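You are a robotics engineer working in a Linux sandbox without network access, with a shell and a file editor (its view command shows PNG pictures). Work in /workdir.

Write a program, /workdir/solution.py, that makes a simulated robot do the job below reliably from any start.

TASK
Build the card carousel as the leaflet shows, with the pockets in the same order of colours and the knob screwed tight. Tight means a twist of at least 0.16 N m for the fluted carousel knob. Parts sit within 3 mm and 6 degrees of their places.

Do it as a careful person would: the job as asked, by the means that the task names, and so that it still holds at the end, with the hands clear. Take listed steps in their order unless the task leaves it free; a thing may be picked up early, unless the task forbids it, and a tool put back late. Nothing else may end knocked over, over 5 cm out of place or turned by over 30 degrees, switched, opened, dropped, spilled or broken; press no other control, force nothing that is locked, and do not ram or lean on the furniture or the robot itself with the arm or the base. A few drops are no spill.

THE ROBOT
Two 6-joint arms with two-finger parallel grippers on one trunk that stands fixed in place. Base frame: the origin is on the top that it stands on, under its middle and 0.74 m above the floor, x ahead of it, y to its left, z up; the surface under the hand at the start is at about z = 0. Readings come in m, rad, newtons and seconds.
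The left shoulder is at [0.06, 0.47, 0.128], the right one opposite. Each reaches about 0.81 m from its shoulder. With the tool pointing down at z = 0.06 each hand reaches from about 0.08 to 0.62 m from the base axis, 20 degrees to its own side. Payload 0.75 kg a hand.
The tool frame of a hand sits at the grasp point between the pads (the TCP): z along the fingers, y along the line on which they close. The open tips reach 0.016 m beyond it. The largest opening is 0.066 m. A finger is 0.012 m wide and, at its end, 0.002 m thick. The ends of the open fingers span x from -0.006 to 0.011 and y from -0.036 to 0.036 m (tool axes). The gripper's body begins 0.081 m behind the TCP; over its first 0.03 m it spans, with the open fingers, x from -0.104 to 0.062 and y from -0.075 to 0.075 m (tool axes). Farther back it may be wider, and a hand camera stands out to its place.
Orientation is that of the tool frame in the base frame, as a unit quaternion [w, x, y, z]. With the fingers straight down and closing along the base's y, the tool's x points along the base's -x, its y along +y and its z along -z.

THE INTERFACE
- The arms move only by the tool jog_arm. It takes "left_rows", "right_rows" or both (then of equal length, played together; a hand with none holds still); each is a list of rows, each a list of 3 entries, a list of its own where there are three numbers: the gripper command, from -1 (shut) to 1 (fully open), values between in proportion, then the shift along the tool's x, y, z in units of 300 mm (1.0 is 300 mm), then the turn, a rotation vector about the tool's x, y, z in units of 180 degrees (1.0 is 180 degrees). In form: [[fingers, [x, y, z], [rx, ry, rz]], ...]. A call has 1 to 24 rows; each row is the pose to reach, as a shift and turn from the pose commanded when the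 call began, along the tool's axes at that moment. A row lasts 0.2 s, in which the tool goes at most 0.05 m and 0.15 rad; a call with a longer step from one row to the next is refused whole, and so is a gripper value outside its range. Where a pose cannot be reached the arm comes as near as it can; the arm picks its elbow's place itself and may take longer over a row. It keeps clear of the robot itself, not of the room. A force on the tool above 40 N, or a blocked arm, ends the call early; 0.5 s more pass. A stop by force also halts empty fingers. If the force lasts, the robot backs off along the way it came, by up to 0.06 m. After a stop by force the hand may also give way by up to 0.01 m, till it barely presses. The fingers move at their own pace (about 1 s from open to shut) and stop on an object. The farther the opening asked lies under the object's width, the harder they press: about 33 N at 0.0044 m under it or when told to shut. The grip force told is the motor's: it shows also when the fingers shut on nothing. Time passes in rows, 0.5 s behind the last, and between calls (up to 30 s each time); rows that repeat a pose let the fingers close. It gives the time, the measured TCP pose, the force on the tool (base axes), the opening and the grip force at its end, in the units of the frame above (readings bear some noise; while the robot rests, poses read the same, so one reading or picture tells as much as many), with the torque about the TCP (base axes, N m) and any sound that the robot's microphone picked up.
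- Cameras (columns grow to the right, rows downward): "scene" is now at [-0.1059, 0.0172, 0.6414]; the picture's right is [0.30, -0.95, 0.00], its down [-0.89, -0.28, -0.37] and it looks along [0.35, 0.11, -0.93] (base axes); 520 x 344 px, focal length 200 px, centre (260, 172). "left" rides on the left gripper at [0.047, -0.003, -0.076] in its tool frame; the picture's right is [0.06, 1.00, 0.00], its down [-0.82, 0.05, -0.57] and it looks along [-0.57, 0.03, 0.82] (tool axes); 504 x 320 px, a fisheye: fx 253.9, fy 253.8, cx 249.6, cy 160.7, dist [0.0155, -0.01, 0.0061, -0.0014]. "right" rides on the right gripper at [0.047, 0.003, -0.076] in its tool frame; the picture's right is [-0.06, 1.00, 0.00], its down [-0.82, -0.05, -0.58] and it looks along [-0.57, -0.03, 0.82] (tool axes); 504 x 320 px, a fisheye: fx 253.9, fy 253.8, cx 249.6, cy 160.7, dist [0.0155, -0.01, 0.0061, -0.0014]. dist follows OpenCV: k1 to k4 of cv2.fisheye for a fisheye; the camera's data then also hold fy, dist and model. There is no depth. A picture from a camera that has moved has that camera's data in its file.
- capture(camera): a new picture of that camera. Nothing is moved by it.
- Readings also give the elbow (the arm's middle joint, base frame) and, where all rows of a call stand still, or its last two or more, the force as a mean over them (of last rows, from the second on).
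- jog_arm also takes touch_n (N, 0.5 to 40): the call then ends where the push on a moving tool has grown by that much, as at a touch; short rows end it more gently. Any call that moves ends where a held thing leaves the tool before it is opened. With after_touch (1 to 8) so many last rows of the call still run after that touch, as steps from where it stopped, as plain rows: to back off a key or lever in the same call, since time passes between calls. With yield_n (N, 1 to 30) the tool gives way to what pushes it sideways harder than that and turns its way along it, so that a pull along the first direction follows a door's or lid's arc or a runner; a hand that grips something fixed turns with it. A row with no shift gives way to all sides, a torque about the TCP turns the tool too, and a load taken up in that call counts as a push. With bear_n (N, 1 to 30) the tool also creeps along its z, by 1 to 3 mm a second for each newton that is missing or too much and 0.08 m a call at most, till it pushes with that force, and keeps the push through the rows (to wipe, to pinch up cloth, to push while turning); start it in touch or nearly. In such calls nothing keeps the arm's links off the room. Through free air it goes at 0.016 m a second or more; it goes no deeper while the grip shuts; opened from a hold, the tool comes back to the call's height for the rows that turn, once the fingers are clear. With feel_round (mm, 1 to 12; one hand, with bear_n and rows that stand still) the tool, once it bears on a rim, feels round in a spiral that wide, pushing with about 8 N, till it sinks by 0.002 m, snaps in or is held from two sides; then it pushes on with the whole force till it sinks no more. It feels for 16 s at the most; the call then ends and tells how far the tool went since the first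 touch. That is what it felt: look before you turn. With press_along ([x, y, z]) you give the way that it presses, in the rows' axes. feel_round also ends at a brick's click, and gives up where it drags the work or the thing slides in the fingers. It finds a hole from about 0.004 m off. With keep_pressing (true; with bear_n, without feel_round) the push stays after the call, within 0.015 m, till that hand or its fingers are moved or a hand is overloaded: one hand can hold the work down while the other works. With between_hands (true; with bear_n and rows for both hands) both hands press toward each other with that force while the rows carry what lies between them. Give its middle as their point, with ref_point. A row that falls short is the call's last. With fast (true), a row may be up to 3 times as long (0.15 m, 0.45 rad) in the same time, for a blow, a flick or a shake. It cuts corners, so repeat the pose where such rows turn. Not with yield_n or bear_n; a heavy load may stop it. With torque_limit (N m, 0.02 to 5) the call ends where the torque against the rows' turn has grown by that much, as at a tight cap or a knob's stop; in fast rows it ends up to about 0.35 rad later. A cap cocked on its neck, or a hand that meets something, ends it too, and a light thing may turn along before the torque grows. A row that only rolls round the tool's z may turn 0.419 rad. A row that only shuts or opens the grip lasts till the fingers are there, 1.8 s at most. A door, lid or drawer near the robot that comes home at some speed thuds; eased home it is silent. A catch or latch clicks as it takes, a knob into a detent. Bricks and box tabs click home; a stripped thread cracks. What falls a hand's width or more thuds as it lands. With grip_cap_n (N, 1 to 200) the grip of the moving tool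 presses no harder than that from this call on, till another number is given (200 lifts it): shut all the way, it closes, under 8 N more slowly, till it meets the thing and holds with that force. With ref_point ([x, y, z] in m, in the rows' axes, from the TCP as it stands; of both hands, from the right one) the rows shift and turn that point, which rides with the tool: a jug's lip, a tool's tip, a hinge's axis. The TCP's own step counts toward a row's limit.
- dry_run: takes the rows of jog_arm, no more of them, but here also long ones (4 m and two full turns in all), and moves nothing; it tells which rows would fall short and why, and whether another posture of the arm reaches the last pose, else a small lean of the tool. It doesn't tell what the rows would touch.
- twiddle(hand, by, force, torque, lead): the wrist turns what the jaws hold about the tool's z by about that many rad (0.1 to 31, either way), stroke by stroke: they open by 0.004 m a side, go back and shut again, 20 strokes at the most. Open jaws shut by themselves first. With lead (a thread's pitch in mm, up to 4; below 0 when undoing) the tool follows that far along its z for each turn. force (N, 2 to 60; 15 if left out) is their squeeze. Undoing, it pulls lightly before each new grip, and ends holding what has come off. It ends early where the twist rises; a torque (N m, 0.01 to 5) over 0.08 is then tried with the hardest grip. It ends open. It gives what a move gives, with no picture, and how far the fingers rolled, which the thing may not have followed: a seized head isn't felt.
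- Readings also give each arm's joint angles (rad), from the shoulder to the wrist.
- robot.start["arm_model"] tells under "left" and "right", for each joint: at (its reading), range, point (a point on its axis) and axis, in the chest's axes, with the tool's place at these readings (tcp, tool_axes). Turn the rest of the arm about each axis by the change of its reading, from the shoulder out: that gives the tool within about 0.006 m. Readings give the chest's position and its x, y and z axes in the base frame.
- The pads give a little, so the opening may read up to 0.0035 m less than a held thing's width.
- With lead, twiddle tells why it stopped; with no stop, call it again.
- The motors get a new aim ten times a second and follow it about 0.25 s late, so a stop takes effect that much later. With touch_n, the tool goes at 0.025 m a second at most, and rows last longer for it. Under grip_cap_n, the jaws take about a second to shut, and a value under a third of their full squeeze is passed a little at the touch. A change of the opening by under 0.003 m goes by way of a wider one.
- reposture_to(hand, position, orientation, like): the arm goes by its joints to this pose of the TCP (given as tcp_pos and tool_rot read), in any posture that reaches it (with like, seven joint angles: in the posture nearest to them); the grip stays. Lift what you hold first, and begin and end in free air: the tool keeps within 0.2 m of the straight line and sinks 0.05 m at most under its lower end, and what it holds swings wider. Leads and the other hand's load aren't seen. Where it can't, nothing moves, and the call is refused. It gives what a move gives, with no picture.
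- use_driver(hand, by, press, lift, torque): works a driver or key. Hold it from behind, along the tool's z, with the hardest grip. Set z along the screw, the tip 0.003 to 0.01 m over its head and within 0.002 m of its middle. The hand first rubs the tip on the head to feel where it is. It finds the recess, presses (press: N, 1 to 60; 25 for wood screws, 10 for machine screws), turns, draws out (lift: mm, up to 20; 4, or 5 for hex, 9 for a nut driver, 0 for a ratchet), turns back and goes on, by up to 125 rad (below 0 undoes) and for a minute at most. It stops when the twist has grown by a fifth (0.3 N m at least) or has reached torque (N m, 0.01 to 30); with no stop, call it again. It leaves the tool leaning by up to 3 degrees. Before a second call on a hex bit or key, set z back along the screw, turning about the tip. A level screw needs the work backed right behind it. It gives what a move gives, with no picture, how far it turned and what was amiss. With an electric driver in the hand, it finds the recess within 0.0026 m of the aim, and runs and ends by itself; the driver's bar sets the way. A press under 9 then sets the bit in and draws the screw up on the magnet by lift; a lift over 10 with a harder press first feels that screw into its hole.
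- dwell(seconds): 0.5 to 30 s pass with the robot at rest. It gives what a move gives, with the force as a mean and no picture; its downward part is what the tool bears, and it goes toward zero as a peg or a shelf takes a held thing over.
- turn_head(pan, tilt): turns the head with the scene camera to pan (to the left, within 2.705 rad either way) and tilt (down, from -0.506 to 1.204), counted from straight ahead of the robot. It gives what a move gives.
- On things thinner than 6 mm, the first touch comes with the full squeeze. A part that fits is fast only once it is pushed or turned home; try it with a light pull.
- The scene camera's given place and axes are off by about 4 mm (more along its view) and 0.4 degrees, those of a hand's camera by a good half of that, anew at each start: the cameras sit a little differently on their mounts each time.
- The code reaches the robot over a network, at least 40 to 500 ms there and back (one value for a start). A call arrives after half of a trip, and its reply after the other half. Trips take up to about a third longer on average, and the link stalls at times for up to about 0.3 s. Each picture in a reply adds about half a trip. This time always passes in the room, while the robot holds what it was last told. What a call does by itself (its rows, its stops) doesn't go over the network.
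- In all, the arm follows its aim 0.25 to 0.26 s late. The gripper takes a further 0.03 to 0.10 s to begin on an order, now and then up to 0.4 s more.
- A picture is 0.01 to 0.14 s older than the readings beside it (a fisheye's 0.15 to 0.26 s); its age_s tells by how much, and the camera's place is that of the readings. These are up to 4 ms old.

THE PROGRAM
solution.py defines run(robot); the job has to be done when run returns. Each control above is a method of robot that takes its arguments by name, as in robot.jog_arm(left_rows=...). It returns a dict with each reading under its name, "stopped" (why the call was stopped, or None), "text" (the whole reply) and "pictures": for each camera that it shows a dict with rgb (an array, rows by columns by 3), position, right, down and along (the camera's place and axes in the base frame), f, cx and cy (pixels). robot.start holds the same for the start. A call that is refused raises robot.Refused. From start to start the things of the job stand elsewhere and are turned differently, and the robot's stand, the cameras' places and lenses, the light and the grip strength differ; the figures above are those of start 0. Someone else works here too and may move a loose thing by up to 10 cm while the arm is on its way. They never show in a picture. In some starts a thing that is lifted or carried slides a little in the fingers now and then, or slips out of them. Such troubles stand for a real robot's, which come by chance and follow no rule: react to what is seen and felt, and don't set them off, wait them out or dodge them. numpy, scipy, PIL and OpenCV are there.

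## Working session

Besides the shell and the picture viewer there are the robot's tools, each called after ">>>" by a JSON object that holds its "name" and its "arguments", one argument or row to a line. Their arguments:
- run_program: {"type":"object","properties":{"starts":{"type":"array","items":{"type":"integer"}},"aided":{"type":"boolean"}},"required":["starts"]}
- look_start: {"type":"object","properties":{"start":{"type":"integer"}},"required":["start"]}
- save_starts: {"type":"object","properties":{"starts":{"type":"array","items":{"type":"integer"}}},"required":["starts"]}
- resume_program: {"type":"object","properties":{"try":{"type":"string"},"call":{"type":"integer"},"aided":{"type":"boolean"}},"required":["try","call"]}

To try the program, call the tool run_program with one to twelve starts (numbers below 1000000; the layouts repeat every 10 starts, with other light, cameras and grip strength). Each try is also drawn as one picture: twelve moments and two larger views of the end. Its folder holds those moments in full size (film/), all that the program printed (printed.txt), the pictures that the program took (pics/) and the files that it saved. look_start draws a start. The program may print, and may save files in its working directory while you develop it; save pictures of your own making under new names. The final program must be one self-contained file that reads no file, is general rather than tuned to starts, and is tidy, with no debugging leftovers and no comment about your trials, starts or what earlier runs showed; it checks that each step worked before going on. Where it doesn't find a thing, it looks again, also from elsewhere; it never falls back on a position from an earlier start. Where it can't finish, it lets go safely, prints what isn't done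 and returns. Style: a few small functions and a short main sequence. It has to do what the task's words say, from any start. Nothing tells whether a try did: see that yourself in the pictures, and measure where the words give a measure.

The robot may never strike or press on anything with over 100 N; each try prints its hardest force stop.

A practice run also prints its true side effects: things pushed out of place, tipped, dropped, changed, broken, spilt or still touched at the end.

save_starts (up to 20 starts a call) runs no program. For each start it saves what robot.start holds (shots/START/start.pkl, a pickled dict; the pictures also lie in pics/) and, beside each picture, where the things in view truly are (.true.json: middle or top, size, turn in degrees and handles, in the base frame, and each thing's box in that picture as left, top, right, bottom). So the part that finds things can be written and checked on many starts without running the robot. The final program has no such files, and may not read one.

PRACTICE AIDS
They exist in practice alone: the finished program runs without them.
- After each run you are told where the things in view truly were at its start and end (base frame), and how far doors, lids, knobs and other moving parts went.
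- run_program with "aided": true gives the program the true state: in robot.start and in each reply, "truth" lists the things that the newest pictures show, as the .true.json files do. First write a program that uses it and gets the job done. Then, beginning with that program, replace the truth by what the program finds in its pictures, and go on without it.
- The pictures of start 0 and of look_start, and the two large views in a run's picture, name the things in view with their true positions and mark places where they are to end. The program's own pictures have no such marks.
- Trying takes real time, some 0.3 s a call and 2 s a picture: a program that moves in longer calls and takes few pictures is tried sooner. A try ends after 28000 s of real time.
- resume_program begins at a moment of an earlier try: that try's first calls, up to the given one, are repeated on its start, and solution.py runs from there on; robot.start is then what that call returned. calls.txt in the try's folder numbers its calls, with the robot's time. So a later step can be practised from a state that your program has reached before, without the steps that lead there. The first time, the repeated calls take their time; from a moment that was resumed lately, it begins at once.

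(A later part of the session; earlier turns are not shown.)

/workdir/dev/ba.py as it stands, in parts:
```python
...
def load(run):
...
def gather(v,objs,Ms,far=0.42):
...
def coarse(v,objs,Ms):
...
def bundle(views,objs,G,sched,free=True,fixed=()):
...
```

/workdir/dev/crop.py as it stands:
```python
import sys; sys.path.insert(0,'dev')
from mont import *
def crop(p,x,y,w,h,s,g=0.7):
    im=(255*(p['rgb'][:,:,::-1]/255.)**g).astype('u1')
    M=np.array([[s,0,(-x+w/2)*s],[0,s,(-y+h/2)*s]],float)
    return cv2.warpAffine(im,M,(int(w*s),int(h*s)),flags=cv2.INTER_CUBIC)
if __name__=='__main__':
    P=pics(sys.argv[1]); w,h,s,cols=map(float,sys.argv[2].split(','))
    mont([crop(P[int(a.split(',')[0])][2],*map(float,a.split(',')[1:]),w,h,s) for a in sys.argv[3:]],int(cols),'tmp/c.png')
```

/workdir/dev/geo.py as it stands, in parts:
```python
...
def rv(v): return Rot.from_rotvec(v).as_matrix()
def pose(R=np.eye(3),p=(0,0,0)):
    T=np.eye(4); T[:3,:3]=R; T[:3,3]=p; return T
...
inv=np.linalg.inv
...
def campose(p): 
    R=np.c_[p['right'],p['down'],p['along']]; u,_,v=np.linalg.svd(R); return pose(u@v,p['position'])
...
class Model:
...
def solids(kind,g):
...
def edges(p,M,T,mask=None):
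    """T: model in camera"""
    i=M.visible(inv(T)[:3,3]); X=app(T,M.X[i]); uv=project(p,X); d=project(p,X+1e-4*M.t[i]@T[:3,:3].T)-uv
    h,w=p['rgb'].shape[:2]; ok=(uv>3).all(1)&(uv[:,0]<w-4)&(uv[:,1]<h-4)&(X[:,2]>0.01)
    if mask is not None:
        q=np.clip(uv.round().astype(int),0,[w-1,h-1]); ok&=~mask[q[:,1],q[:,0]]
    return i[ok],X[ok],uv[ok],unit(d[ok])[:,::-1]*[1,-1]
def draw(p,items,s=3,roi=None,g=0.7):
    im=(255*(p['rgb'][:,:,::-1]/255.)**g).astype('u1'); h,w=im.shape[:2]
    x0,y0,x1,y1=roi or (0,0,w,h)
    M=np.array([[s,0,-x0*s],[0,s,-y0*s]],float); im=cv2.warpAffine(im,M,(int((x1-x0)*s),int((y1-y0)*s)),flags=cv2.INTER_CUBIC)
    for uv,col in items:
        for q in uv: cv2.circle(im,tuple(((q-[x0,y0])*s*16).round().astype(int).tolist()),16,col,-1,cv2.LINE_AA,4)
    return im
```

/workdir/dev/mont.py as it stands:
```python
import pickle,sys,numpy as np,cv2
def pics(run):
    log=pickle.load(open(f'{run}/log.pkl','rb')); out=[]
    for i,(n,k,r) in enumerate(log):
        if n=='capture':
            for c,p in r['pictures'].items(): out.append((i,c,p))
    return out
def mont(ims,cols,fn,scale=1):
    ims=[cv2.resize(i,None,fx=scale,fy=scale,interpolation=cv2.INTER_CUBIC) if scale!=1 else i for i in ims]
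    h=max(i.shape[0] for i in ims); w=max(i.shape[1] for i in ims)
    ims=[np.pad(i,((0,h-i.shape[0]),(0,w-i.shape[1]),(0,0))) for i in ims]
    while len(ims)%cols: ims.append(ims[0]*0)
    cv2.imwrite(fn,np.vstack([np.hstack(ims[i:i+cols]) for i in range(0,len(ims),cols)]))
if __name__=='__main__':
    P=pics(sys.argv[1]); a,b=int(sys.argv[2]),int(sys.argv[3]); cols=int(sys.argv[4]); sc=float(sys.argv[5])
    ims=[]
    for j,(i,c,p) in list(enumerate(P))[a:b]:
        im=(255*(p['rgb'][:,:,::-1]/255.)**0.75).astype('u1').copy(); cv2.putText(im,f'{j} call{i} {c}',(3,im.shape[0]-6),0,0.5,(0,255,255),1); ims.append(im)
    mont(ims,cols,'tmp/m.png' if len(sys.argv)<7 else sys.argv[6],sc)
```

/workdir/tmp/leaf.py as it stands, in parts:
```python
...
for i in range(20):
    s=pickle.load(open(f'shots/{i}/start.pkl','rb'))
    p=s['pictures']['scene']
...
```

>>> {"name": "run_program", "arguments": {
  "starts": [9],
  "aided": true
}}

```text
start 9: the program ran to its end; ended at 210 s after 123 calls; force stops 0; side effects: none; picture: runs/005_start9/film.png
truly, at the start (base frame, m): carousel foot middle [0.106, -0.137, 0.057], turned 173.0 degrees; white thrust ring middle [0.178, -0.342, 0.004], turned -123.0 degrees; grey carousel hub middle [0.203, 0.11, 0.035], turned 54.0 degrees; red card pocket middle [0.25, -0.256, 0.025], turned -18.0 degrees; yellow card pocket middle [0.284, 0.291, 0.025], turned -6.0 degrees; blue card pocket middle [0.252, -0.112, 0.025], turned 168.0 degrees; green card pocket middle [0.056, -0.291, 0.025], turned 90.0 degrees; fluted carousel knob middle [-0.016, -0.178, 0.014], turned -38.0 degrees; leaflet middle [0.454, -0.096, 0.133], turned -94.0 degrees
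truly, at the end (base frame, m): carousel foot middle [0.106, -0.137, 0.057], turned 173.0 degrees; white thrust ring middle [0.178, -0.342, 0.004], turned -123.0 degrees; grey carousel hub middle [0.203, 0.11, 0.035], turned 54.0 degrees; red card pocket middle [0.25, -0.256, 0.025], turned -18.0 degrees; yellow card pocket middle [0.284, 0.291, 0.025], turned -6.0 degrees; blue card pocket middle [0.252, -0.112, 0.025], turned 168.0 degrees; green card pocket middle [0.056, -0.291, 0.025], turned 90.0 degrees; fluted carousel knob middle [-0.016, -0.178, 0.014], turned -38.0 degrees; leaflet middle [0.454, -0.096, 0.133], turned -94.0 degrees
.09] F [-2.0, 7.2, -4.6] [-0.34, -0.16, -0.03] [1.178, 0.213, 0.0, 1.728, 0.066, 1.391, 0.372]
step 2 2 at [0. 0. 6.] t 128.5 err mm [ -0.8   3.6 -10.2] deg [ 1.43  0.59 -0.19] F [-3.7, 8.5, -6.1] [-0.36, -0.12, -0.02] [1.178, 0.213, 0.0, 1.724, 0.066, 1.396, 0.372]
step 2 2 at [0. 0. 8.] t 130.0 err mm [ -0.7   3.  -10. ] deg [ 1.43  0.59 -0.19] F [-2.2, 7.1, -5.7] [-0.34, -0.14, -0.02] [1.178, 0.213, 0.0, 1.716, 0.066, 1.405, 0.372]
step 2 -1 at [0. 0. 7.] t 131.4 err mm [-0.6  2.7 -8.7] deg [ 1.43  0.59 -0.19] F [-1.3, 1.7, -1.9] [-0.01, -0.06, -0.03] [1.178, 0.213, 0.0, 1.716, 0.066, 1.405, 0.372]
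step 2 -1 at [0. 0. 6.] t 133.0 err mm [-0.6  2.6 -7.5] deg [ 1.43  0.59 -0.19] F [1.1, 1.1, -0.5] [0.11, 0.06, -0.05] [1.178, 0.213, 0.0, 1.714, 0.066, 1.405, 0.372]
step 2 -2 at [0. 0. 4.] t 134.5 err mm [-0.3  2.  -5.5] deg [ 1.39  0.49 -0.2 ] F [1.0, -1.9, 1.5] [0.32, 0.13, -0.09] [1.178, 0.213, 0.0, 1.714, 0.066, 1.401, 0.372]
step 2 -2 at [0. 0. 2.] t 135.9 err mm [ 0.3  1.  -4. ] deg [ 0.94  0.3  -0.18] F [3.1, -5.5, 4.0] [0.33, 0.11, -0.06] [1.178, 0.213, 0.0, 1.716, 0.066, 1.395, 0.372]
step 2 -2 at [0. 0. 0.] t 137.4 err mm [ 0.2  0.6 -3.4] deg [ 0.68  0.28 -0.17] F [1.8, -5.8, 4.3] [0.34, 0.11, -0.04] [1.178, 0.213, 0.0, 1.719, 0.066, 1.386, 0.372]
-135 0 t 141.7 err mm [ -0.6   0.8 -12.3] deg [ 1.91  0.79 -0.08] F [5.5, -14.0, 1.0] [0.37, 0.07, 0.02] [1.147, 0.141, 0.0, 1.751, -0.002, 1.286, -1.211]
-135 20 t 144.3 err mm [-0.3  3.  -4.9] deg [ 0.29  0.44 -0.16] F [-2.7, 10.2, -1.6] [-0.22, 0.03, -0.1] [1.316, 0.218, 0.0, 1.637, -0.297, 1.477, -0.988]
-90 0 t 147.9 err mm [  0.2   0.7 -11.7] deg [ 1.94  0.81 -0.49] F [4.1, -12.4, 1.7] [0.34, 0.13, -0.05] [1.173, 0.108, 0.0, 1.791, -0.002, 1.279, -0.407]
-90 20 t 150.5 err mm [-0.7  3.3 -4.6] deg [0.52 0.48 0.08] F [-4.6, 15.1, -4.4] [-0.38, -0.06, -0.06] [1.237, 0.309, 0.0, 1.506, -0.108, 1.667, -0.326]
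0 0 t 155.0 err mm [  0.7   1.1 -13.2] deg [2.06 0.69 0.11] F [5.2, -13.9, 1.4] [0.35, 0.12, 0.04] [1.239, 0.145, 0.0, 1.747, 0.002, 1.286, 1.239]
0 20 t 157.6 err mm [-1.2  3.  -5.2] deg [ 0.68  0.17 -0.12] F [-6.7, 12.1, -3.4] [-0.26, -0.27, 0.08] [1.065, 0.218, 0.0, 1.642, 0.304, 1.473, 1.005]
45 0 t 161.0 err mm [  0.2   1.5 -12.9] deg [ 1.65  0.81 -0.08] F [3.4, -4.1, -1.5] [-0.05, -0.05, -0.02] [1.236, 0.187, 0.0, 1.688, 0.003, 1.299, 2.018]
45 20 t 163.6 err mm [ -0.9  -0.  -13.5] deg [ 1.94  1.11 -0.27] F [7.6, -12.6, 0.8] [0.35, 0.13, -0.13] [1.054, 0.117, 0.0, 1.806, 0.365, 1.187, 1.709]
```

```bash
cd /workdir; head -45 runs/005_start9/printed.txt | cut -c1-170; python3 dev/mont.py runs/005_start9 24 32 2 1.5 tmp/m.png
```

```text
from 0 1 t 10.4 err mm [ -0.6   1.2 -10.5] deg [ 1.7   0.36 -0.23] F [5.3, -11.1, 0.6] [0.28, 0.07, -0.06] [1.182, 0.229, 0.0, 1.723, 0.065, 1.384, 0.375]
from 0 -1 t 13.8 err mm [-3.4  2.7 -8.1] deg [1.06 0.24 0.06] F [-4.2, 9.1, -3.6] [-0.36, -0.09, 0.08] [1.187, 0.211, 0.0, 1.738, 0.068, 1.374, 0.382]
from 1 1 t 17.3 err mm [-1.4  3.9 -5.8] deg [ 0.7   0.02 -0.14] F [-4.0, 12.7, -2.9] [-0.34, -0.2, -0.03] [1.182, 0.202, 0.0, 1.742, 0.065, 1.372, 0.374]
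from 1 -1 t 20.8 err mm [ -3.    1.7 -13.1] deg [ 2.11  0.68 -0.02] F [4.5, -14.2, 0.1] [0.32, 0.15, 0.02] [1.187, 0.232, 0.0, 1.728, 0.066, 1.381, 0.382]
from 2 1 t 24.2 err mm [-1.6  0.7 -1.9] deg [ 0.5   0.1  -0.02] F [1.2, -3.3, 4.6] [0.3, 0.19, 0.01] [1.183, 0.204, 0.0, 1.724, 0.066, 1.384, 0.38]
from 2 -1 t 27.6 err mm [ -2.8   4.  -14.9] deg [ 2.29  0.86 -0.17] F [-1.5, 2.9, -8.1] [-0.33, -0.13, 0.02] [1.183, 0.23, 0.0, 1.737, 0.066, 1.377, 0.375]
from 3 1 t 31.6 err mm [ -0.9   0.4 -12.5] deg [2.07 0.57 0.13] F [4.5, -12.8, 0.6] [0.32, 0.03, -0.01] [1.183, 0.237, 0.0, 1.719, 0.063, 1.384, 0.382]
from 3 -1 t 35.5 err mm [-0.9  2.8 -4. ] deg [ 0.65  0.17 -0.02] F [-4.3, 11.4, -2.9] [-0.36, -0.1, -0.01] [1.178, 0.204, 0.0, 1.733, 0.068, 1.379, 0.372]
from 4 1 t 39.3 err mm [ -0.3   0.7 -12.8] deg [1.83 0.92 0.01] F [6.9, -12.5, -0.1] [0.32, 0.19, -0.02] [1.178, 0.237, 0.0, 1.721, 0.07, 1.382, 0.372]
from 4 -1 t 43.4 err mm [-1.4  2.5 -5.5] deg [ 0.61 -0.19 -0.15] F [-4.5, 10.9, -3.5] [-0.35, -0.19, 0.02] [1.183, 0.204, 0.0, 1.737, 0.061, 1.372, 0.379]
from 5 1 t 47.3 err mm [-0.9  3.2 -4.9] deg [0.82 0.21 0.33] F [-3.3, 9.5, -3.7] [-0.35, -0.08, 0.08] [1.178, 0.206, 0.0, 1.733, 0.068, 1.379, 0.38]
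from 5 -1 t 51.1 err mm [-1.3  1.8 -4.1] deg [ 0.85  0.47 -0.53] F [-0.8, 0.9, 2.4] [0.33, 0.08, -0.09] [1.18, 0.211, 0.0, 1.724, 0.068, 1.388, 0.367]
dwell 1 t 53.5 err mm [-1.1  1.7 -4.2] deg [ 0.85  0.47 -0.53] F [0.0, 0.7, 1.2] [0.28, 0.04, -0.09] [1.18, 0.211, 0.0, 1.724, 0.068, 1.388, 0.367]
dwell 2 t 56.4 err mm [-1.   1.6 -4.3] deg [ 0.91  0.57 -0.42] F [-0.1, 0.9, 1.6] [0.26, 0.04, -0.1] [1.18, 0.211, 0.0, 1.724, 0.068, 1.388, 0.367]
dwell 4 t 61.2 err mm [-0.8  1.5 -4.4] deg [ 0.91  0.57 -0.42] F [0.2, 0.6, 0.6] [0.13, 0.04, -0.07] [1.18, 0.211, 0.0, 1.724, 0.07, 1.386, 0.367]
dwell 8 t 70.1 err mm [-0.7  1.4 -4.9] deg [ 0.76  0.51 -0.41] F [-1.3, 0.7, 1.3] [0.12, 0.01, -0.07] [1.178, 0.213, 0.0, 1.724, 0.07, 1.386, 0.367]
dwell 16 t 86.9 err mm [-0.6  1.2 -5.3] deg [ 0.91  0.56 -0.27] F [-0.4, 0.7, 0.7] [0.03, 0.03, -0.04] [1.178, 0.213, 0.0, 1.724, 0.07, 1.384, 0.367]
step 0 1 at [1. 0. 0.] t 88.9 err mm [-1.5  1.2 -5.3] deg [ 0.76  0.5  -0.26] F [-2.2, 4.1, 0.2] [0.06, 0.02, -0.02] [1.178, 0.213, 0.0, 1.724, 0.07, 1.384, 0.368]
step 0 1 at [2. 0. 0.] t 90.4 err mm [-1.1  1.5 -4.9] deg [ 0.77  0.5  -0.16] F [-1.7, 2.8, 0.3] [0.04, 0.07, 0.02] [1.175, 0.215, 0.0, 1.723, 0.07, 1.384, 0.368]
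step 0 1 at [3. 0. 0.] t 91.9 err mm [-2.   1.4 -4.9] deg [ 0.77  0.5  -0.16] F [-2.8, 4.6, -0.3] [0.03, 0.02, 0.06] [1.175, 0.215, 0.0, 1.723, 0.07, 1.384, 0.368]
step 0 1 at [4. 0. 0.] t 93.4 err mm [-1.7  1.8 -5. ] deg [ 0.78  0.48 -0.01] F [-2.6, 2.1, 0.1] [-0.01, 0.04, 0.08] [1.171, 0.215, 0.0, 1.723, 0.07, 1.384, 0.365]
step 0 2 at [6. 0. 0.] t 94.9 err mm [-1.5  2.3 -4.8] deg [ 0.67  0.53 -0.  ] F [-4.3, 8.0, -2.0] [-0.14, 0.02, 0.09] [1.164, 0.215, 0.0, 1.721, 0.07, 1.384, 0.36]
step 0 2 at [8. 0. 0.] t 96.3 err mm [-1.9  2.7 -4.8] deg [ 0.63  0.42 -0.  ] F [-4.1, 9.2, -0.5] [-0.04, 0.01, 0.02] [1.161, 0.215, 0.0, 1.721, 0.068, 1.384, 0.356]
step 0 -1 at [7. 0. 0.] t 97.8 err mm [-0.4  2.7 -4.7] deg [ 0.73  0.38 -0.01] F [-1.9, 5.9, -1.3] [-0.27, -0.09, 0.01] [1.161, 0.215, 0.0, 1.719, 0.066, 1.384, 0.356]
step 0 -1 at [6. 0. 0.] t 99.3 err mm [ 0.   2.3 -4.6] deg [ 0.63  0.42 -0.  ] F [-2.2, 7.4, -1.8] [-0.3, -0.14, 0.01] [1.162, 0.215, 0.0, 1.719, 0.066, 1.384, 0.36]
step 0 -2 at [4. 0. 0.] t 100.8 err mm [ 0.7  1.6 -4.7] deg [ 0.69  0.27 -0.02] F [-0.8, 4.2, 0.3] [-0.07, 0.02, 0.0] [1.166, 0.216, 0.0, 1.717, 0.066, 1.384, 0.361]
step 0 -2 at [2. 0. 0.] t 102.3 err mm [ 1.1  1.1 -4.6] deg [ 0.73  0.38 -0.01] F [1.1, -2.0, 2.0] [0.1, 0.02, -0.08] [1.171, 0.216, 0.0, 1.719, 0.066, 1.384, 0.365]
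step 0 -2 at [0. 0. 0.] t 103.8 err mm [ 1.4  0.6 -4.8] deg [ 0.83  0.35 -0.17] F [2.1, -2.8, 2.2] [0.03, -0.05, -0.07] [1.176, 0.216, 0.0, 1.719, 0.066, 1.384, 0.37]
step 1 1 at [0. 1. 0.] t 105.8 err mm [ 1.   0.4 -5.5] deg [ 0.94  0.3  -0.18] F [2.6, -7.5, 3.0] [0.17, 0.06, -0.04] [1.176, 0.216, 0.0, 1.721, 0.066, 1.384, 0.37]
step 1 1 at [0. 2. 0.] t 107.4 err mm [ 0.5  0.2 -6.2] deg [ 1.14  0.47 -0.08] F [3.7, -7.4, 2.6] [0.22, 0.08, -0.04] [1.176, 0.216, 0.0, 1.724, 0.066, 1.384, 0.37]
step 1 1 at [0. 3. 0.] t 108.9 err mm [-0.1  1.  -7.7] deg [ 1.44  0.59 -0.09] F [3.8, -9.8, 2.5] [0.3, 0.13, -0.08] [1.176, 0.216, 0.0, 1.731, 0.066, 1.382, 0.37]
step 1 1 at [0. 4. 0.] t 110.3 err mm [-0.2  0.2 -7.8] deg [ 1.44  0.59 -0.09] F [4.4, -8.5, 1.5] [0.27, 0.16, -0.02] [1.176, 0.215, 0.0, 1.733, 0.066, 1.382, 0.37]
step 1 2 at [0. 6. 0.] t 111.8 err mm [ -0.9   0.  -10. ] deg [ 1.74  0.71 -0.1 ] F [3.7, -12.2, 0.8] [0.34, 0.14, 0.01] [1.176, 0.215, 0.0, 1.74, 0.066, 1.381, 0.37]
step 1 2 at [0. 8. 0.] t 113.2 err mm [ -1.1   0.2 -11.4] deg [ 2.04  0.83 -0.  ] F [5.3, -12.7, 0.7] [0.31, 0.13, 0.02] [1.175, 0.215, 0.0, 1.747, 0.066, 1.381, 0.37]
step 1 -1 at [0. 7. 0.] t 114.7 err mm [ -1.1   1.3 -11.4] deg [ 2.04  0.83 -0.  ] F [4.4, -9.1, -0.5] [0.33, 0.16, -0.04] [1.173, 0.213, 0.0, 1.749, 0.066, 1.379, 0.37]
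step 1 -1 at [0. 6. 0.] t 116.2 err mm [ -1.1   2.3 -11.3] deg [ 2.    0.73 -0.01] F [0.9, -0.8, -2.8] [0.16, 0.05, -0.01] [1.175, 0.213, 0.0, 1.749, 0.066, 1.379, 0.37]
step 1 -2 at [0. 4. 0.] t 117.7 err mm [ -1.4   3.9 -10.9] deg [ 1.89  0.78 -0.1 ] F [-1.0, 4.1, -4.4] [0.03, 0.0, -0.02] [1.175, 0.213, 0.0, 1.749, 0.066, 1.379, 0.37]
step 1 -2 at [0. 2. 0.] t 119.1 err mm [-0.8  4.2 -9.1] deg [ 1.54  0.55 -0.1 ] F [-2.5, 7.4, -5.5] [-0.24, -0.13, -0.03] [1.175, 0.213, 0.0, 1.742, 0.066, 1.379, 0.37]
step 1 -2 at [0. 0. 0.] t 120.7 err mm [-0.9  4.3 -8. ] deg [ 1.29  0.53 -0.08] F [-3.6, 9.8, -4.0] [-0.21, -0.12, 0.0] [1.178, 0.213, 0.0, 1.737, 0.066, 1.379, 0.372]
step 2 1 at [0. 0. 1.] t 122.7 err mm [-0.8  3.8 -8.5] deg [ 1.14  0.47 -0.08] F [-3.2, 9.1, -4.7] [-0.31, -0.18, -0.03] [1.178, 0.213, 0.0, 1.735, 0.066, 1.381, 0.372]
step 2 1 at [0. 0. 2.] t 124.1 err mm [-0.7  3.4 -8.7] deg [ 1.14  0.47 -0.08] F [-3.5, 9.4, -3.7] [-0.3, -0.18, -0.02] [1.178, 0.213, 0.0, 1.731, 0.066, 1.384, 0.372]
step 2 1 at [0. 0. 3.] t 125.6 err mm [-0.8  3.4 -9.3] deg [ 1.29  0.53 -0.08] F [-2.6, 7.1, -4.8] [-0.32, -0.19, -0.01] [1.178, 0.213, 0.0, 1.73, 0.066, 1.386, 0.372]
step 2 1 at [0. 0. 4.] t 127.0 err mm [-0.9  3.7 -9.8] deg [ 1.44  0.59 -0.09] F [-2.0, 7.2, -4.6] [-0.34, -0.16, -0.03] [1.178, 0.213, 0.0, 1.728, 0.066, 1.391, 0.372]
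step 2 2 at [0. 0. 6.] t 128.5 err mm [ -0.8   3.6 -10.2] deg [ 1.43  0.59 -0.19] F [-3.7, 8.5, -6.1] [-0.36, -0.12, -0.02] [1.178, 0.213, 0.0, 1.724, 0.066, 1.396, 0.372
step 2 2 at [0. 0. 8.] t 130.0 err mm [ -0.7   3.  -10. ] deg [ 1.43  0.59 -0.19] F [-2.2, 7.1, -5.7] [-0.34, -0.14, -0.02] [1.178, 0.213, 0.0, 1.716, 0.066, 1.405, 0.372
```

View /workdir/tmp/m.png

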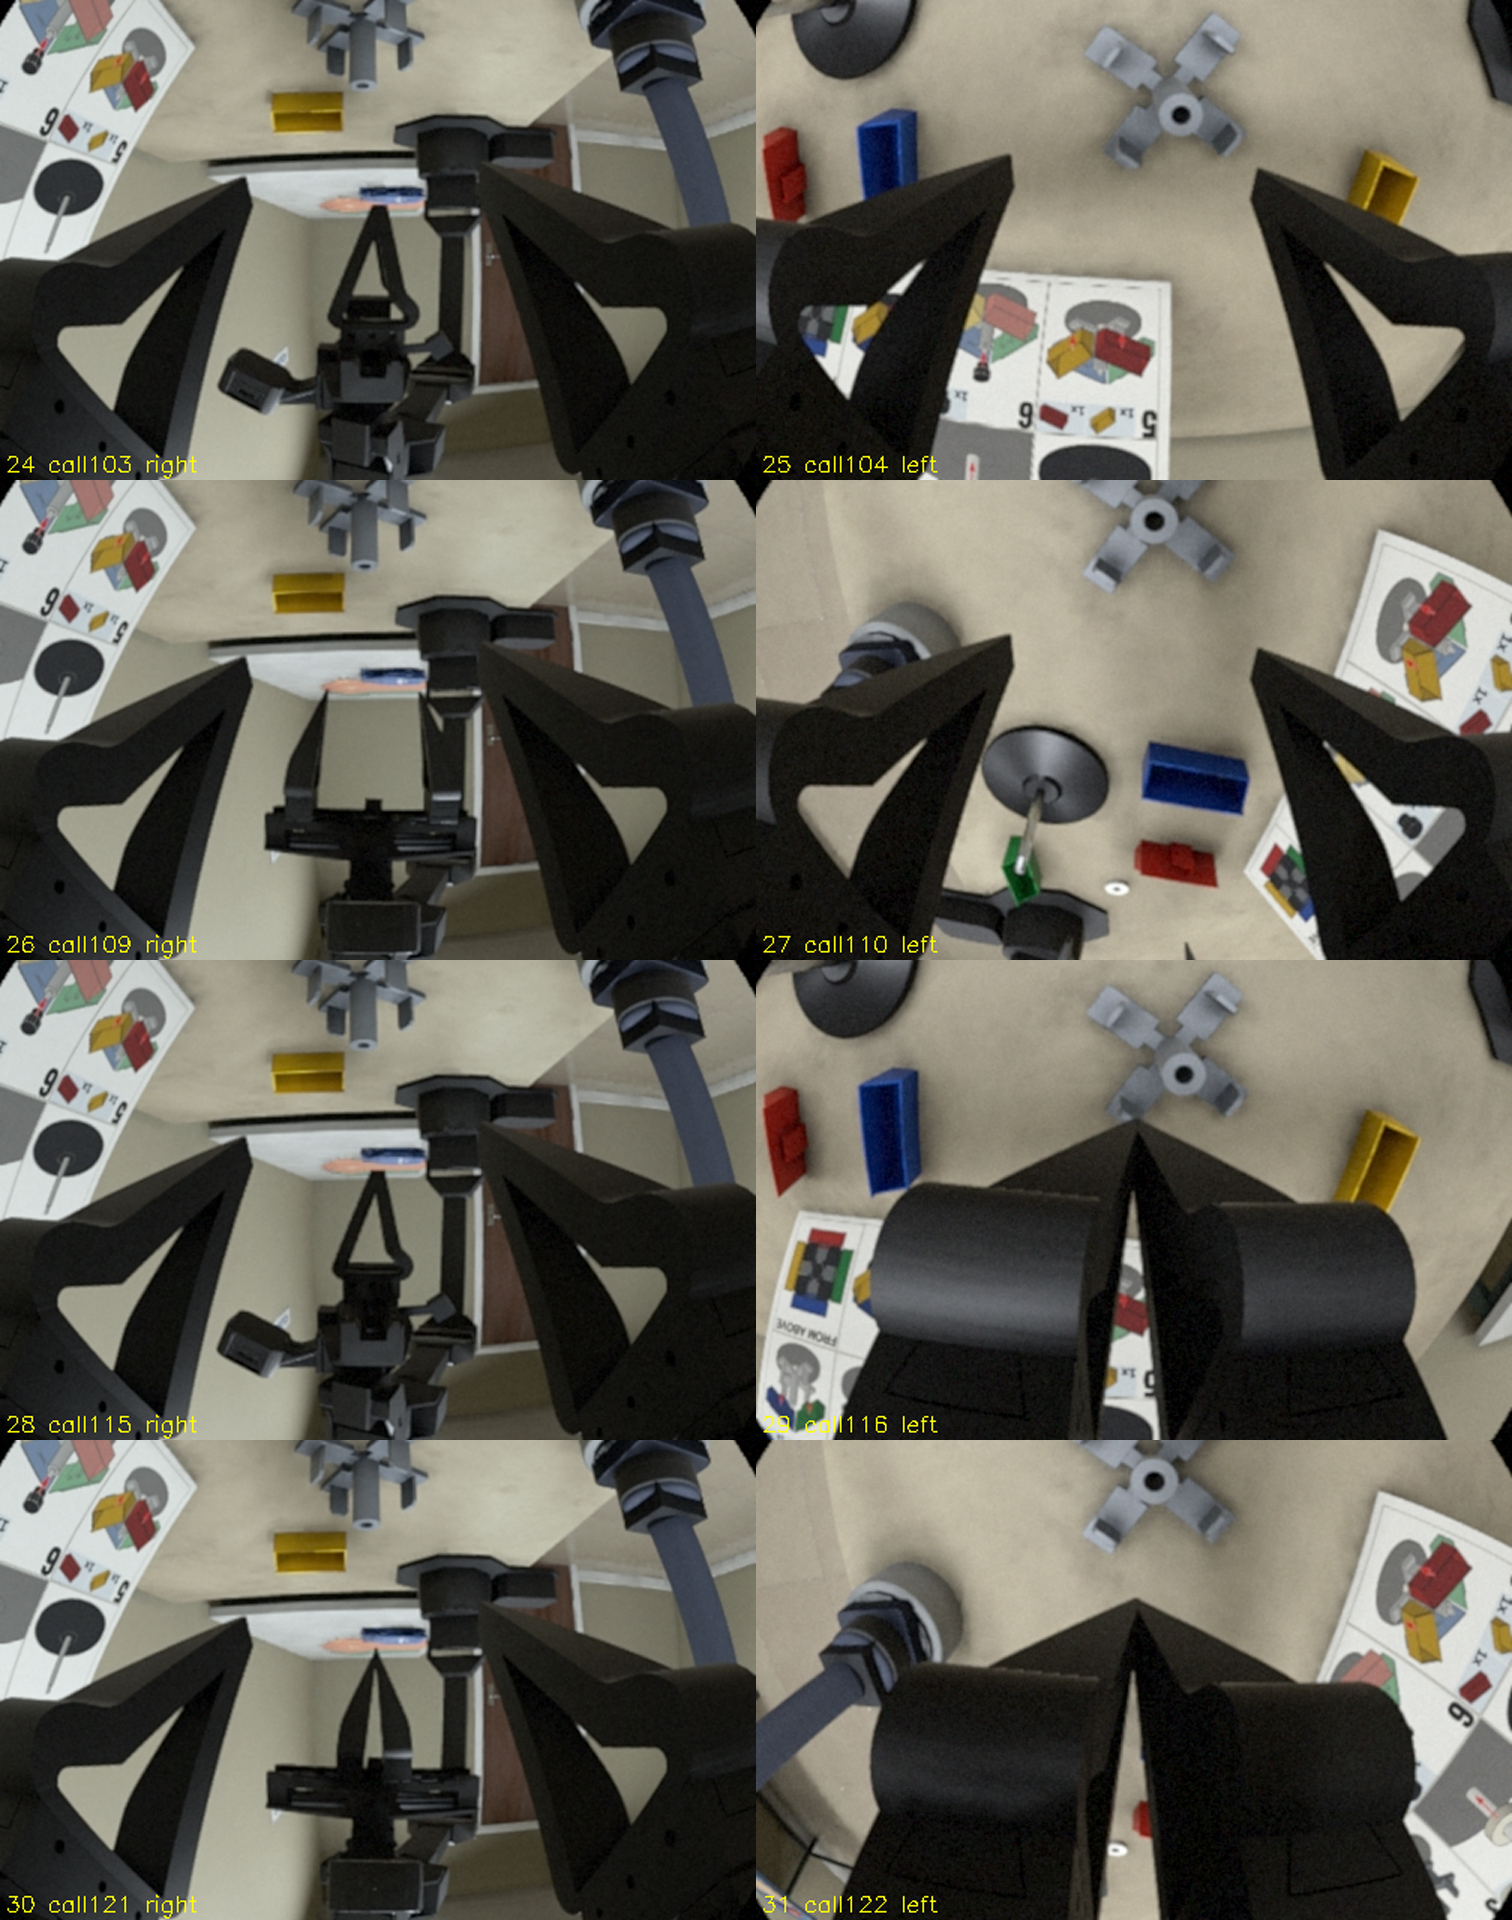

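```bash
cd /workdir; cat > tmp/ba3.py <<'E'
import sys; sys.path.insert(0,'dev')
from ba import *
_,_,G=pickle.load(open('tmp/ba2.pkl','rb'))
views,objs=load('runs/005_start9'); views=views[:24]
Ms={k:Model(*solids(k,g)) for k,g in G.items()}
for v in views: coarse(v,objs,Ms)
Ms=bundle(views,objs,G,[(4,0)]*3+[(3,0)]*3+[(2,0)]*4+[(1.2,0)]*6)
pickle.dump((views,objs,G),open('tmp/ba3.pkl','wb'))
np.set_printoptions(precision=2,suppress=True,linewidth=200)
for v in views:
    s=v['side']; r=v['read']; q=r[s+'_tool_rot']; Tr=pose(Rot.from_quat(q[1:]+q[:1]).as_matrix(),r[s+'_tcp_pos'])
    X=inv(Tr)@v['C0']; Tt=v['C']@inv(X); h=np.arctan2(Tr[1,3]-(0.47 if s=='left' else -0.47),Tr[0,3]-0.06); Rz=rv([0,0,h])
    print(s,'dp(rad,tan,z)',Rz.T@(Tt-Tr)[:3,3]*1000,'dr',Rz.T@np.degrees(Rot.from_matrix(Tt[:3,:3]@Tr[:3,:3].T).as_rotvec()),X[:3,3]*1000,np.array(r[s+'_joint angles'])[[0,1,3,4,5,6]])
ims=[]
for j in (0,5,16,19,21,23):
    v=views[j]; ims.append(draw(v['p'],[(a[3],(0,255,0)) for a in gather(v,objs,Ms)],1.2))
mont(ims,3,'tmp/m.png')
E
python3 tmp/ba3.py
```

```text
4 0 1.134; 4 0 0.827; 4 0 0.61; 3 0 0.449; 3 0 0.382; 3 0 0.36; 2 0 0.336; 2 0 0.325; 2 0 0.325; 2 0 0.326; 1.2 0 0.32; 1.2 0 0.318; 1.2 0 0.317; 1.2 0 0.314; 1.2 0 0.314; 1.2 0 0.314; 
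left dp(rad,tan,z) [ 0.73 -4.72  0.17] dr [-2.06 -0.84 -1.97] [ 47.77  -1.28 -76.26] [1.18 0.23 1.72 0.07 1.38 0.38]
left dp(rad,tan,z) [ 0.65 -5.    0.  ] dr [-2.08 -0.84 -1.98] [ 47.28  -1.24 -76.34] [1.19 0.21 1.74 0.07 1.37 0.38]
left dp(rad,tan,z) [ 0.89 -4.68 -0.11] dr [-2.11 -0.82 -1.97] [ 47.73  -1.29 -76.29] [1.18 0.2  1.74 0.07 1.37 0.37]
left dp(rad,tan,z) [ 0.79 -4.92  0.03] dr [-2.09 -0.83 -1.95] [ 47.74  -1.3  -76.19] [1.19 0.23 1.73 0.07 1.38 0.38]
left dp(rad,tan,z) [ 0.89 -4.42 -0.01] dr [-2.23 -0.86 -2.05] [ 47.8   -1.44 -76.12] [1.18 0.2  1.72 0.07 1.38 0.38]
left dp(rad,tan,z) [ 0.57 -4.73 -0.08] dr [-2.09 -0.83 -1.92] [ 47.42  -1.37 -76.22] [1.18 0.23 1.74 0.07 1.38 0.38]
left dp(rad,tan,z) [ 0.67 -4.64 -0.07] dr [-2.08 -0.83 -1.95] [ 47.74  -1.27 -76.25] [1.18 0.24 1.72 0.06 1.38 0.38]
left dp(rad,tan,z) [ 0.53 -4.47 -0.23] dr [-2.17 -0.88 -2.04] [ 47.51  -1.21 -76.49] [1.18 0.2  1.73 0.07 1.38 0.37]
left dp(rad,tan,z) [ 0.52 -4.54  0.16] dr [-2.12 -0.84 -1.96] [ 47.57  -1.52 -76.23] [1.18 0.24 1.72 0.07 1.38 0.37]
left dp(rad,tan,z) [ 0.5  -4.61 -0.14] dr [-2.15 -0.81 -2.  ] [ 47.49  -1.45 -76.66] [1.18 0.2  1.74 0.06 1.37 0.38]
left dp(rad,tan,z) [ 0.65 -4.73 -0.03] dr [-2.1  -0.86 -2.01] [ 47.36  -1.51 -76.33] [1.18 0.21 1.73 0.07 1.38 0.38]
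left dp(rad,tan,z) [ 0.57 -4.69  0.2 ] dr [-2.18 -0.83 -2.02] [ 47.43  -1.32 -76.29] [1.18 0.21 1.72 0.07 1.39 0.37]
left dp(rad,tan,z) [ 0.6  -4.6  -0.16] dr [-2.12 -0.85 -2.  ] [ 47.67  -1.35 -76.7 ] [1.18 0.21 1.72 0.07 1.38 0.37]
left dp(rad,tan,z) [ 0.63 -4.62  0.01] dr [-2.14 -0.83 -2.01] [ 47.65  -1.36 -76.31] [1.18 0.22 1.72 0.07 1.38 0.37]
left dp(rad,tan,z) [ 0.44 -4.68 -0.31] dr [-2.07 -0.83 -1.95] [ 47.38  -1.59 -76.63] [1.18 0.21 1.74 0.07 1.38 0.37]
left dp(rad,tan,z) [ 0.85 -4.64  0.08] dr [-2.17 -0.87 -2.02] [ 47.64  -1.38 -76.3 ] [1.18 0.21 1.72 0.07 1.39 0.37]
left dp(rad,tan,z) [-1.89 -4.7   0.05] dr [-2.19 -0.88 -2.11] [ 48.36  -3.25 -76.18] [ 1.15  0.14  1.75 -0.    1.29 -1.21]
left dp(rad,tan,z) [-3.26 -5.07 -2.65] dr [-2.29  0.74 -2.22] [ 48.38  -3.33 -76.16] [ 1.32  0.22  1.64 -0.3   1.48 -0.99]
left dp(rad,tan,z) [-0.69 -4.95  0.24] dr [-1.95 -0.73 -2.1 ] [ 48.41  -2.39 -76.48] [ 1.17  0.11  1.79 -0.    1.28 -0.41]
left dp(rad,tan,z) [-1.29 -5.83 -0.85] dr [-2.71 -0.06 -2.27] [ 48.36  -2.11 -75.84] [ 1.24  0.31  1.51 -0.11  1.67 -0.33]
left dp(rad,tan,z) [ 0.1  -3.89  0.28] dr [-1.77 -0.24 -2.22] [ 46.23  -1.35 -76.45] [1.24 0.14 1.75 0.   1.29 1.24]
left dp(rad,tan,z) [ 2.06 -2.84  2.33] dr [-2.24 -1.58 -2.03] [ 46.4   -1.4  -76.73] [1.06 0.22 1.64 0.3  1.47 1.  ]
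left dp(rad,tan,z) [-0.5  -3.23  0.72] dr [-1.78 -0.22 -2.19] [ 45.8   -2.21 -76.48] [1.24 0.19 1.69 0.   1.3  2.02]
left dp(rad,tan,z) [ 1.2  -1.33  2.57] dr [-1.53 -1.79 -1.82] [ 45.86  -2.36 -76.77] [1.05 0.12 1.81 0.36 1.19 1.71]
```

View /workdir/tmp/m.png

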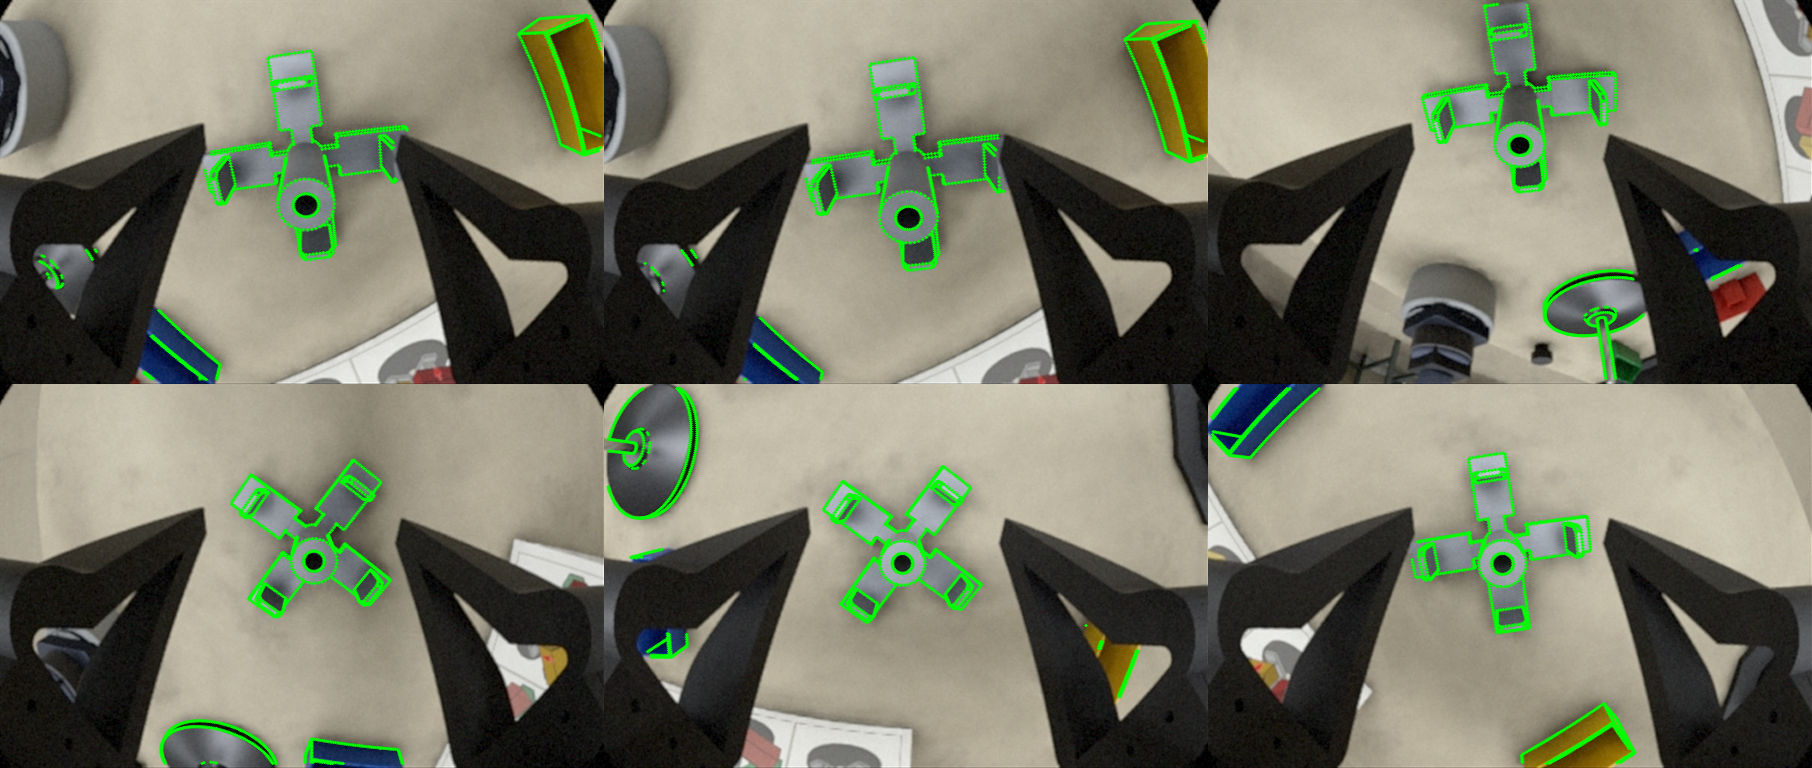

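```bash
cd /workdir
cat > tmp/fing.py <<'E'
import sys; sys.path.insert(0,'dev')
from ba import *
from scipy.optimize import least_squares
V=[]
def tcp(r,s): q=r[s+'_tool_rot']; return pose(Rot.from_quat(q[1:]+q[:1]).as_matrix(),r[s+'_tcp_pos'])
for i in range(20):
    s=pickle.load(open(f'shots/{i}/start.pkl','rb'))
    for c in ('left','right'): V.append(dict(p=s['pictures'][c],gap=.066,key=(i,c),X=inv(tcp(s,c))@campose(s['pictures'][c])))
np.set_printoptions(precision=4,suppress=True,linewidth=200)
NOM={}
for c in ('left','right'):
    X=np.array([v['X'] for v in V if v['key'][1]==c]); rr=Rot.from_matrix(X[:,:3,:3]); print(c,X[:,:3,3].mean(0),X[:,:3,3].std(0),rr.mean().as_rotvec(),np.degrees((rr.mean().inv()*rr).as_rotvec().std(0)))
    NOM[c]=pose(rr.mean().as_matrix(),X[:,:3,3].mean(0))
P=pics('runs/003_start0'); V+=[dict(p=P[2][2],gap=0,key=(0,'right')),dict(p=P[3][2],gap=.033,key=(0,'right'))]
P=pics('runs/005_start9'); V+=[dict(p=P[j][2],gap=g,key=(9,'left')) for j,g in((29,0),(31,0),(27,.066))]
F=dict(xa0=-6,xb0=6,i0=0,t0=2,xa1=-16,xb1=18,i1=1,t1=12,z0=16)
def fing(F,gap):
    a=np.array([[[F['xa0'],F['i0'],F['z0']],[F['xb0'],F['i0'],F['z0']],[F['xb0'],F['t0'],F['z0']],[F['xa0'],F['t0'],F['z0']]],[[F['xa1'],F['i1'],-25],[F['xb1'],F['i1'],-25],[F['xb1'],F['t1'],-25],[F['xa1'],F['t1'],-25]]],float)+[0,gap*500,0]
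    return [a,a*[1,-1,1]]
pickle.dump((V,NOM),open('tmp/fingv.pkl','wb'))
ims=[]
for j in (0,1,18,40,41,42):
    v=V[j]; M=Model(fing(F,v['gap'])); ims.append(draw(v['p'],[(edges(v['p'],M,inv(NOM[v['key'][1]]))[2],(0,255,0))],1.25,g=0.45))
mont(ims,3,'tmp/m.png')
E
python3 tmp/fing.py
```

```text
left [ 0.0468 -0.0028 -0.0764] [0.001  0.001  0.0002] [-0.49   -0.4612  1.4595] [0.0686 0.0735 0.0642]
right [ 0.047   0.0028 -0.0759] [0.0002 0.0002 0.0002] [-0.4688 -0.4977  1.5743] [0.0588 0.0586 0.0535]Traceback (most recent call last):
  File "/workdir/tmp/fing.py", line 14, in <module>
    P=pics('runs/003_start0'); V+=[dict(p=P[2][2],gap=0,key=(0,'right')),dict(p=P[3][2],gap=.033,key=(0,'right'))]
  File "/workdir/dev/mont.py", line 4, in pics
    for i,(n,k,r) in enumerate(log):
          ^^^^^^^
ValueError: not enough values to unpack (expected 3, got 2)
```

View /workdir/tmp/m.png

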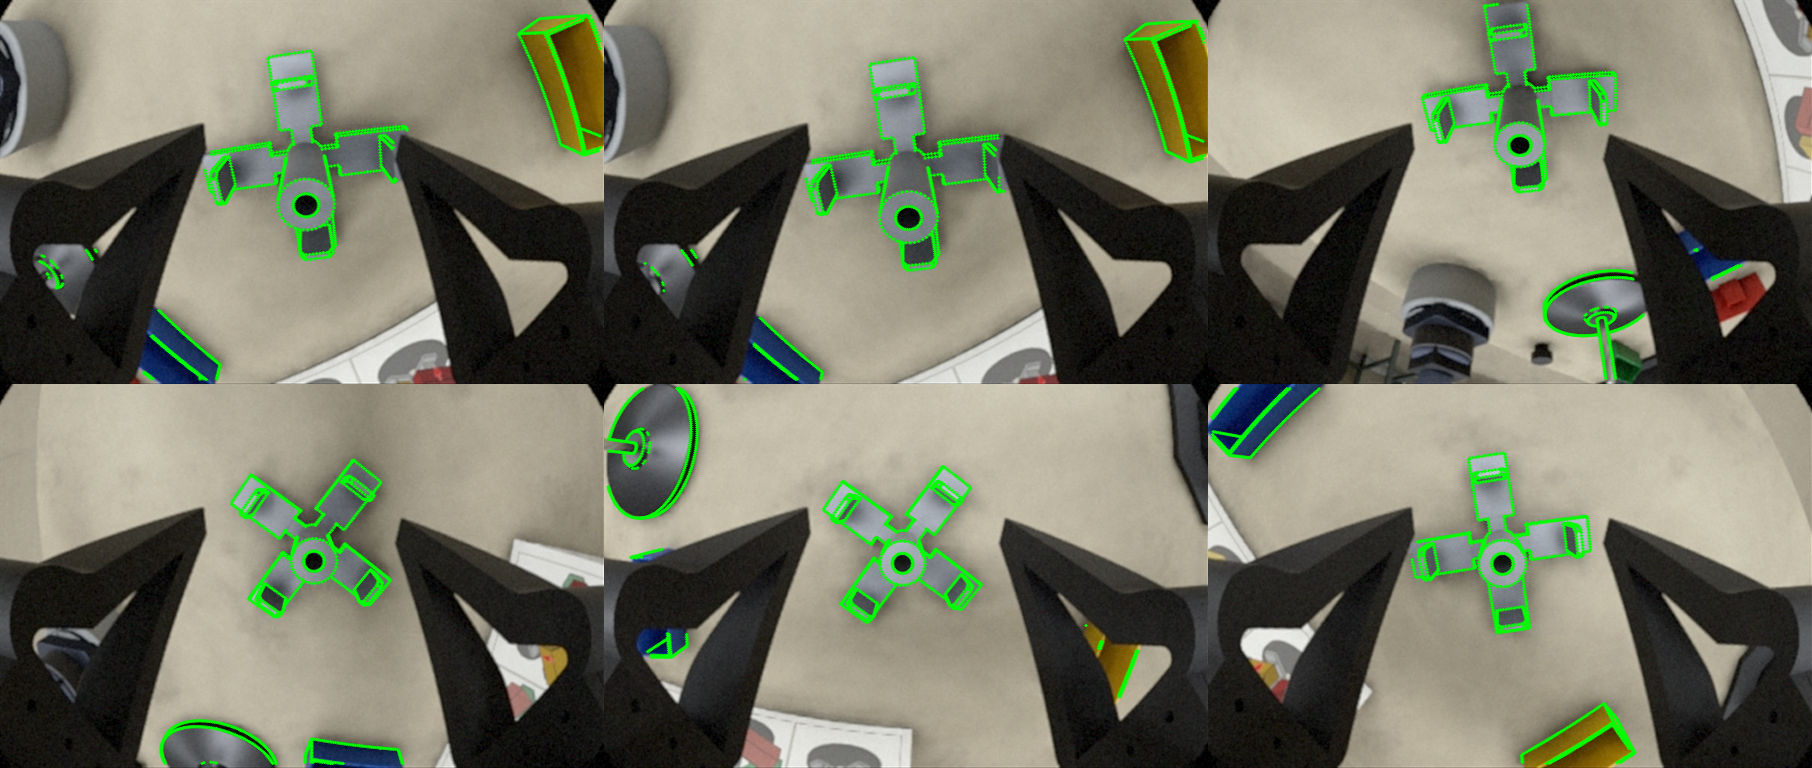

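```bash
cd /workdir; sed -i 's/for i,(n,k,r) in enumerate(log):/for i,(n,*k,r) in enumerate(log):/' dev/mont.py; python3 tmp/fing.py
```

```text
left [ 0.0468 -0.0028 -0.0764] [0.001  0.001  0.0002] [-0.49   -0.4612  1.4595] [0.0686 0.0735 0.0642]
right [ 0.047   0.0028 -0.0759] [0.0002 0.0002 0.0002] [-0.4688 -0.4977  1.5743] [0.0588 0.0586 0.0535]
```

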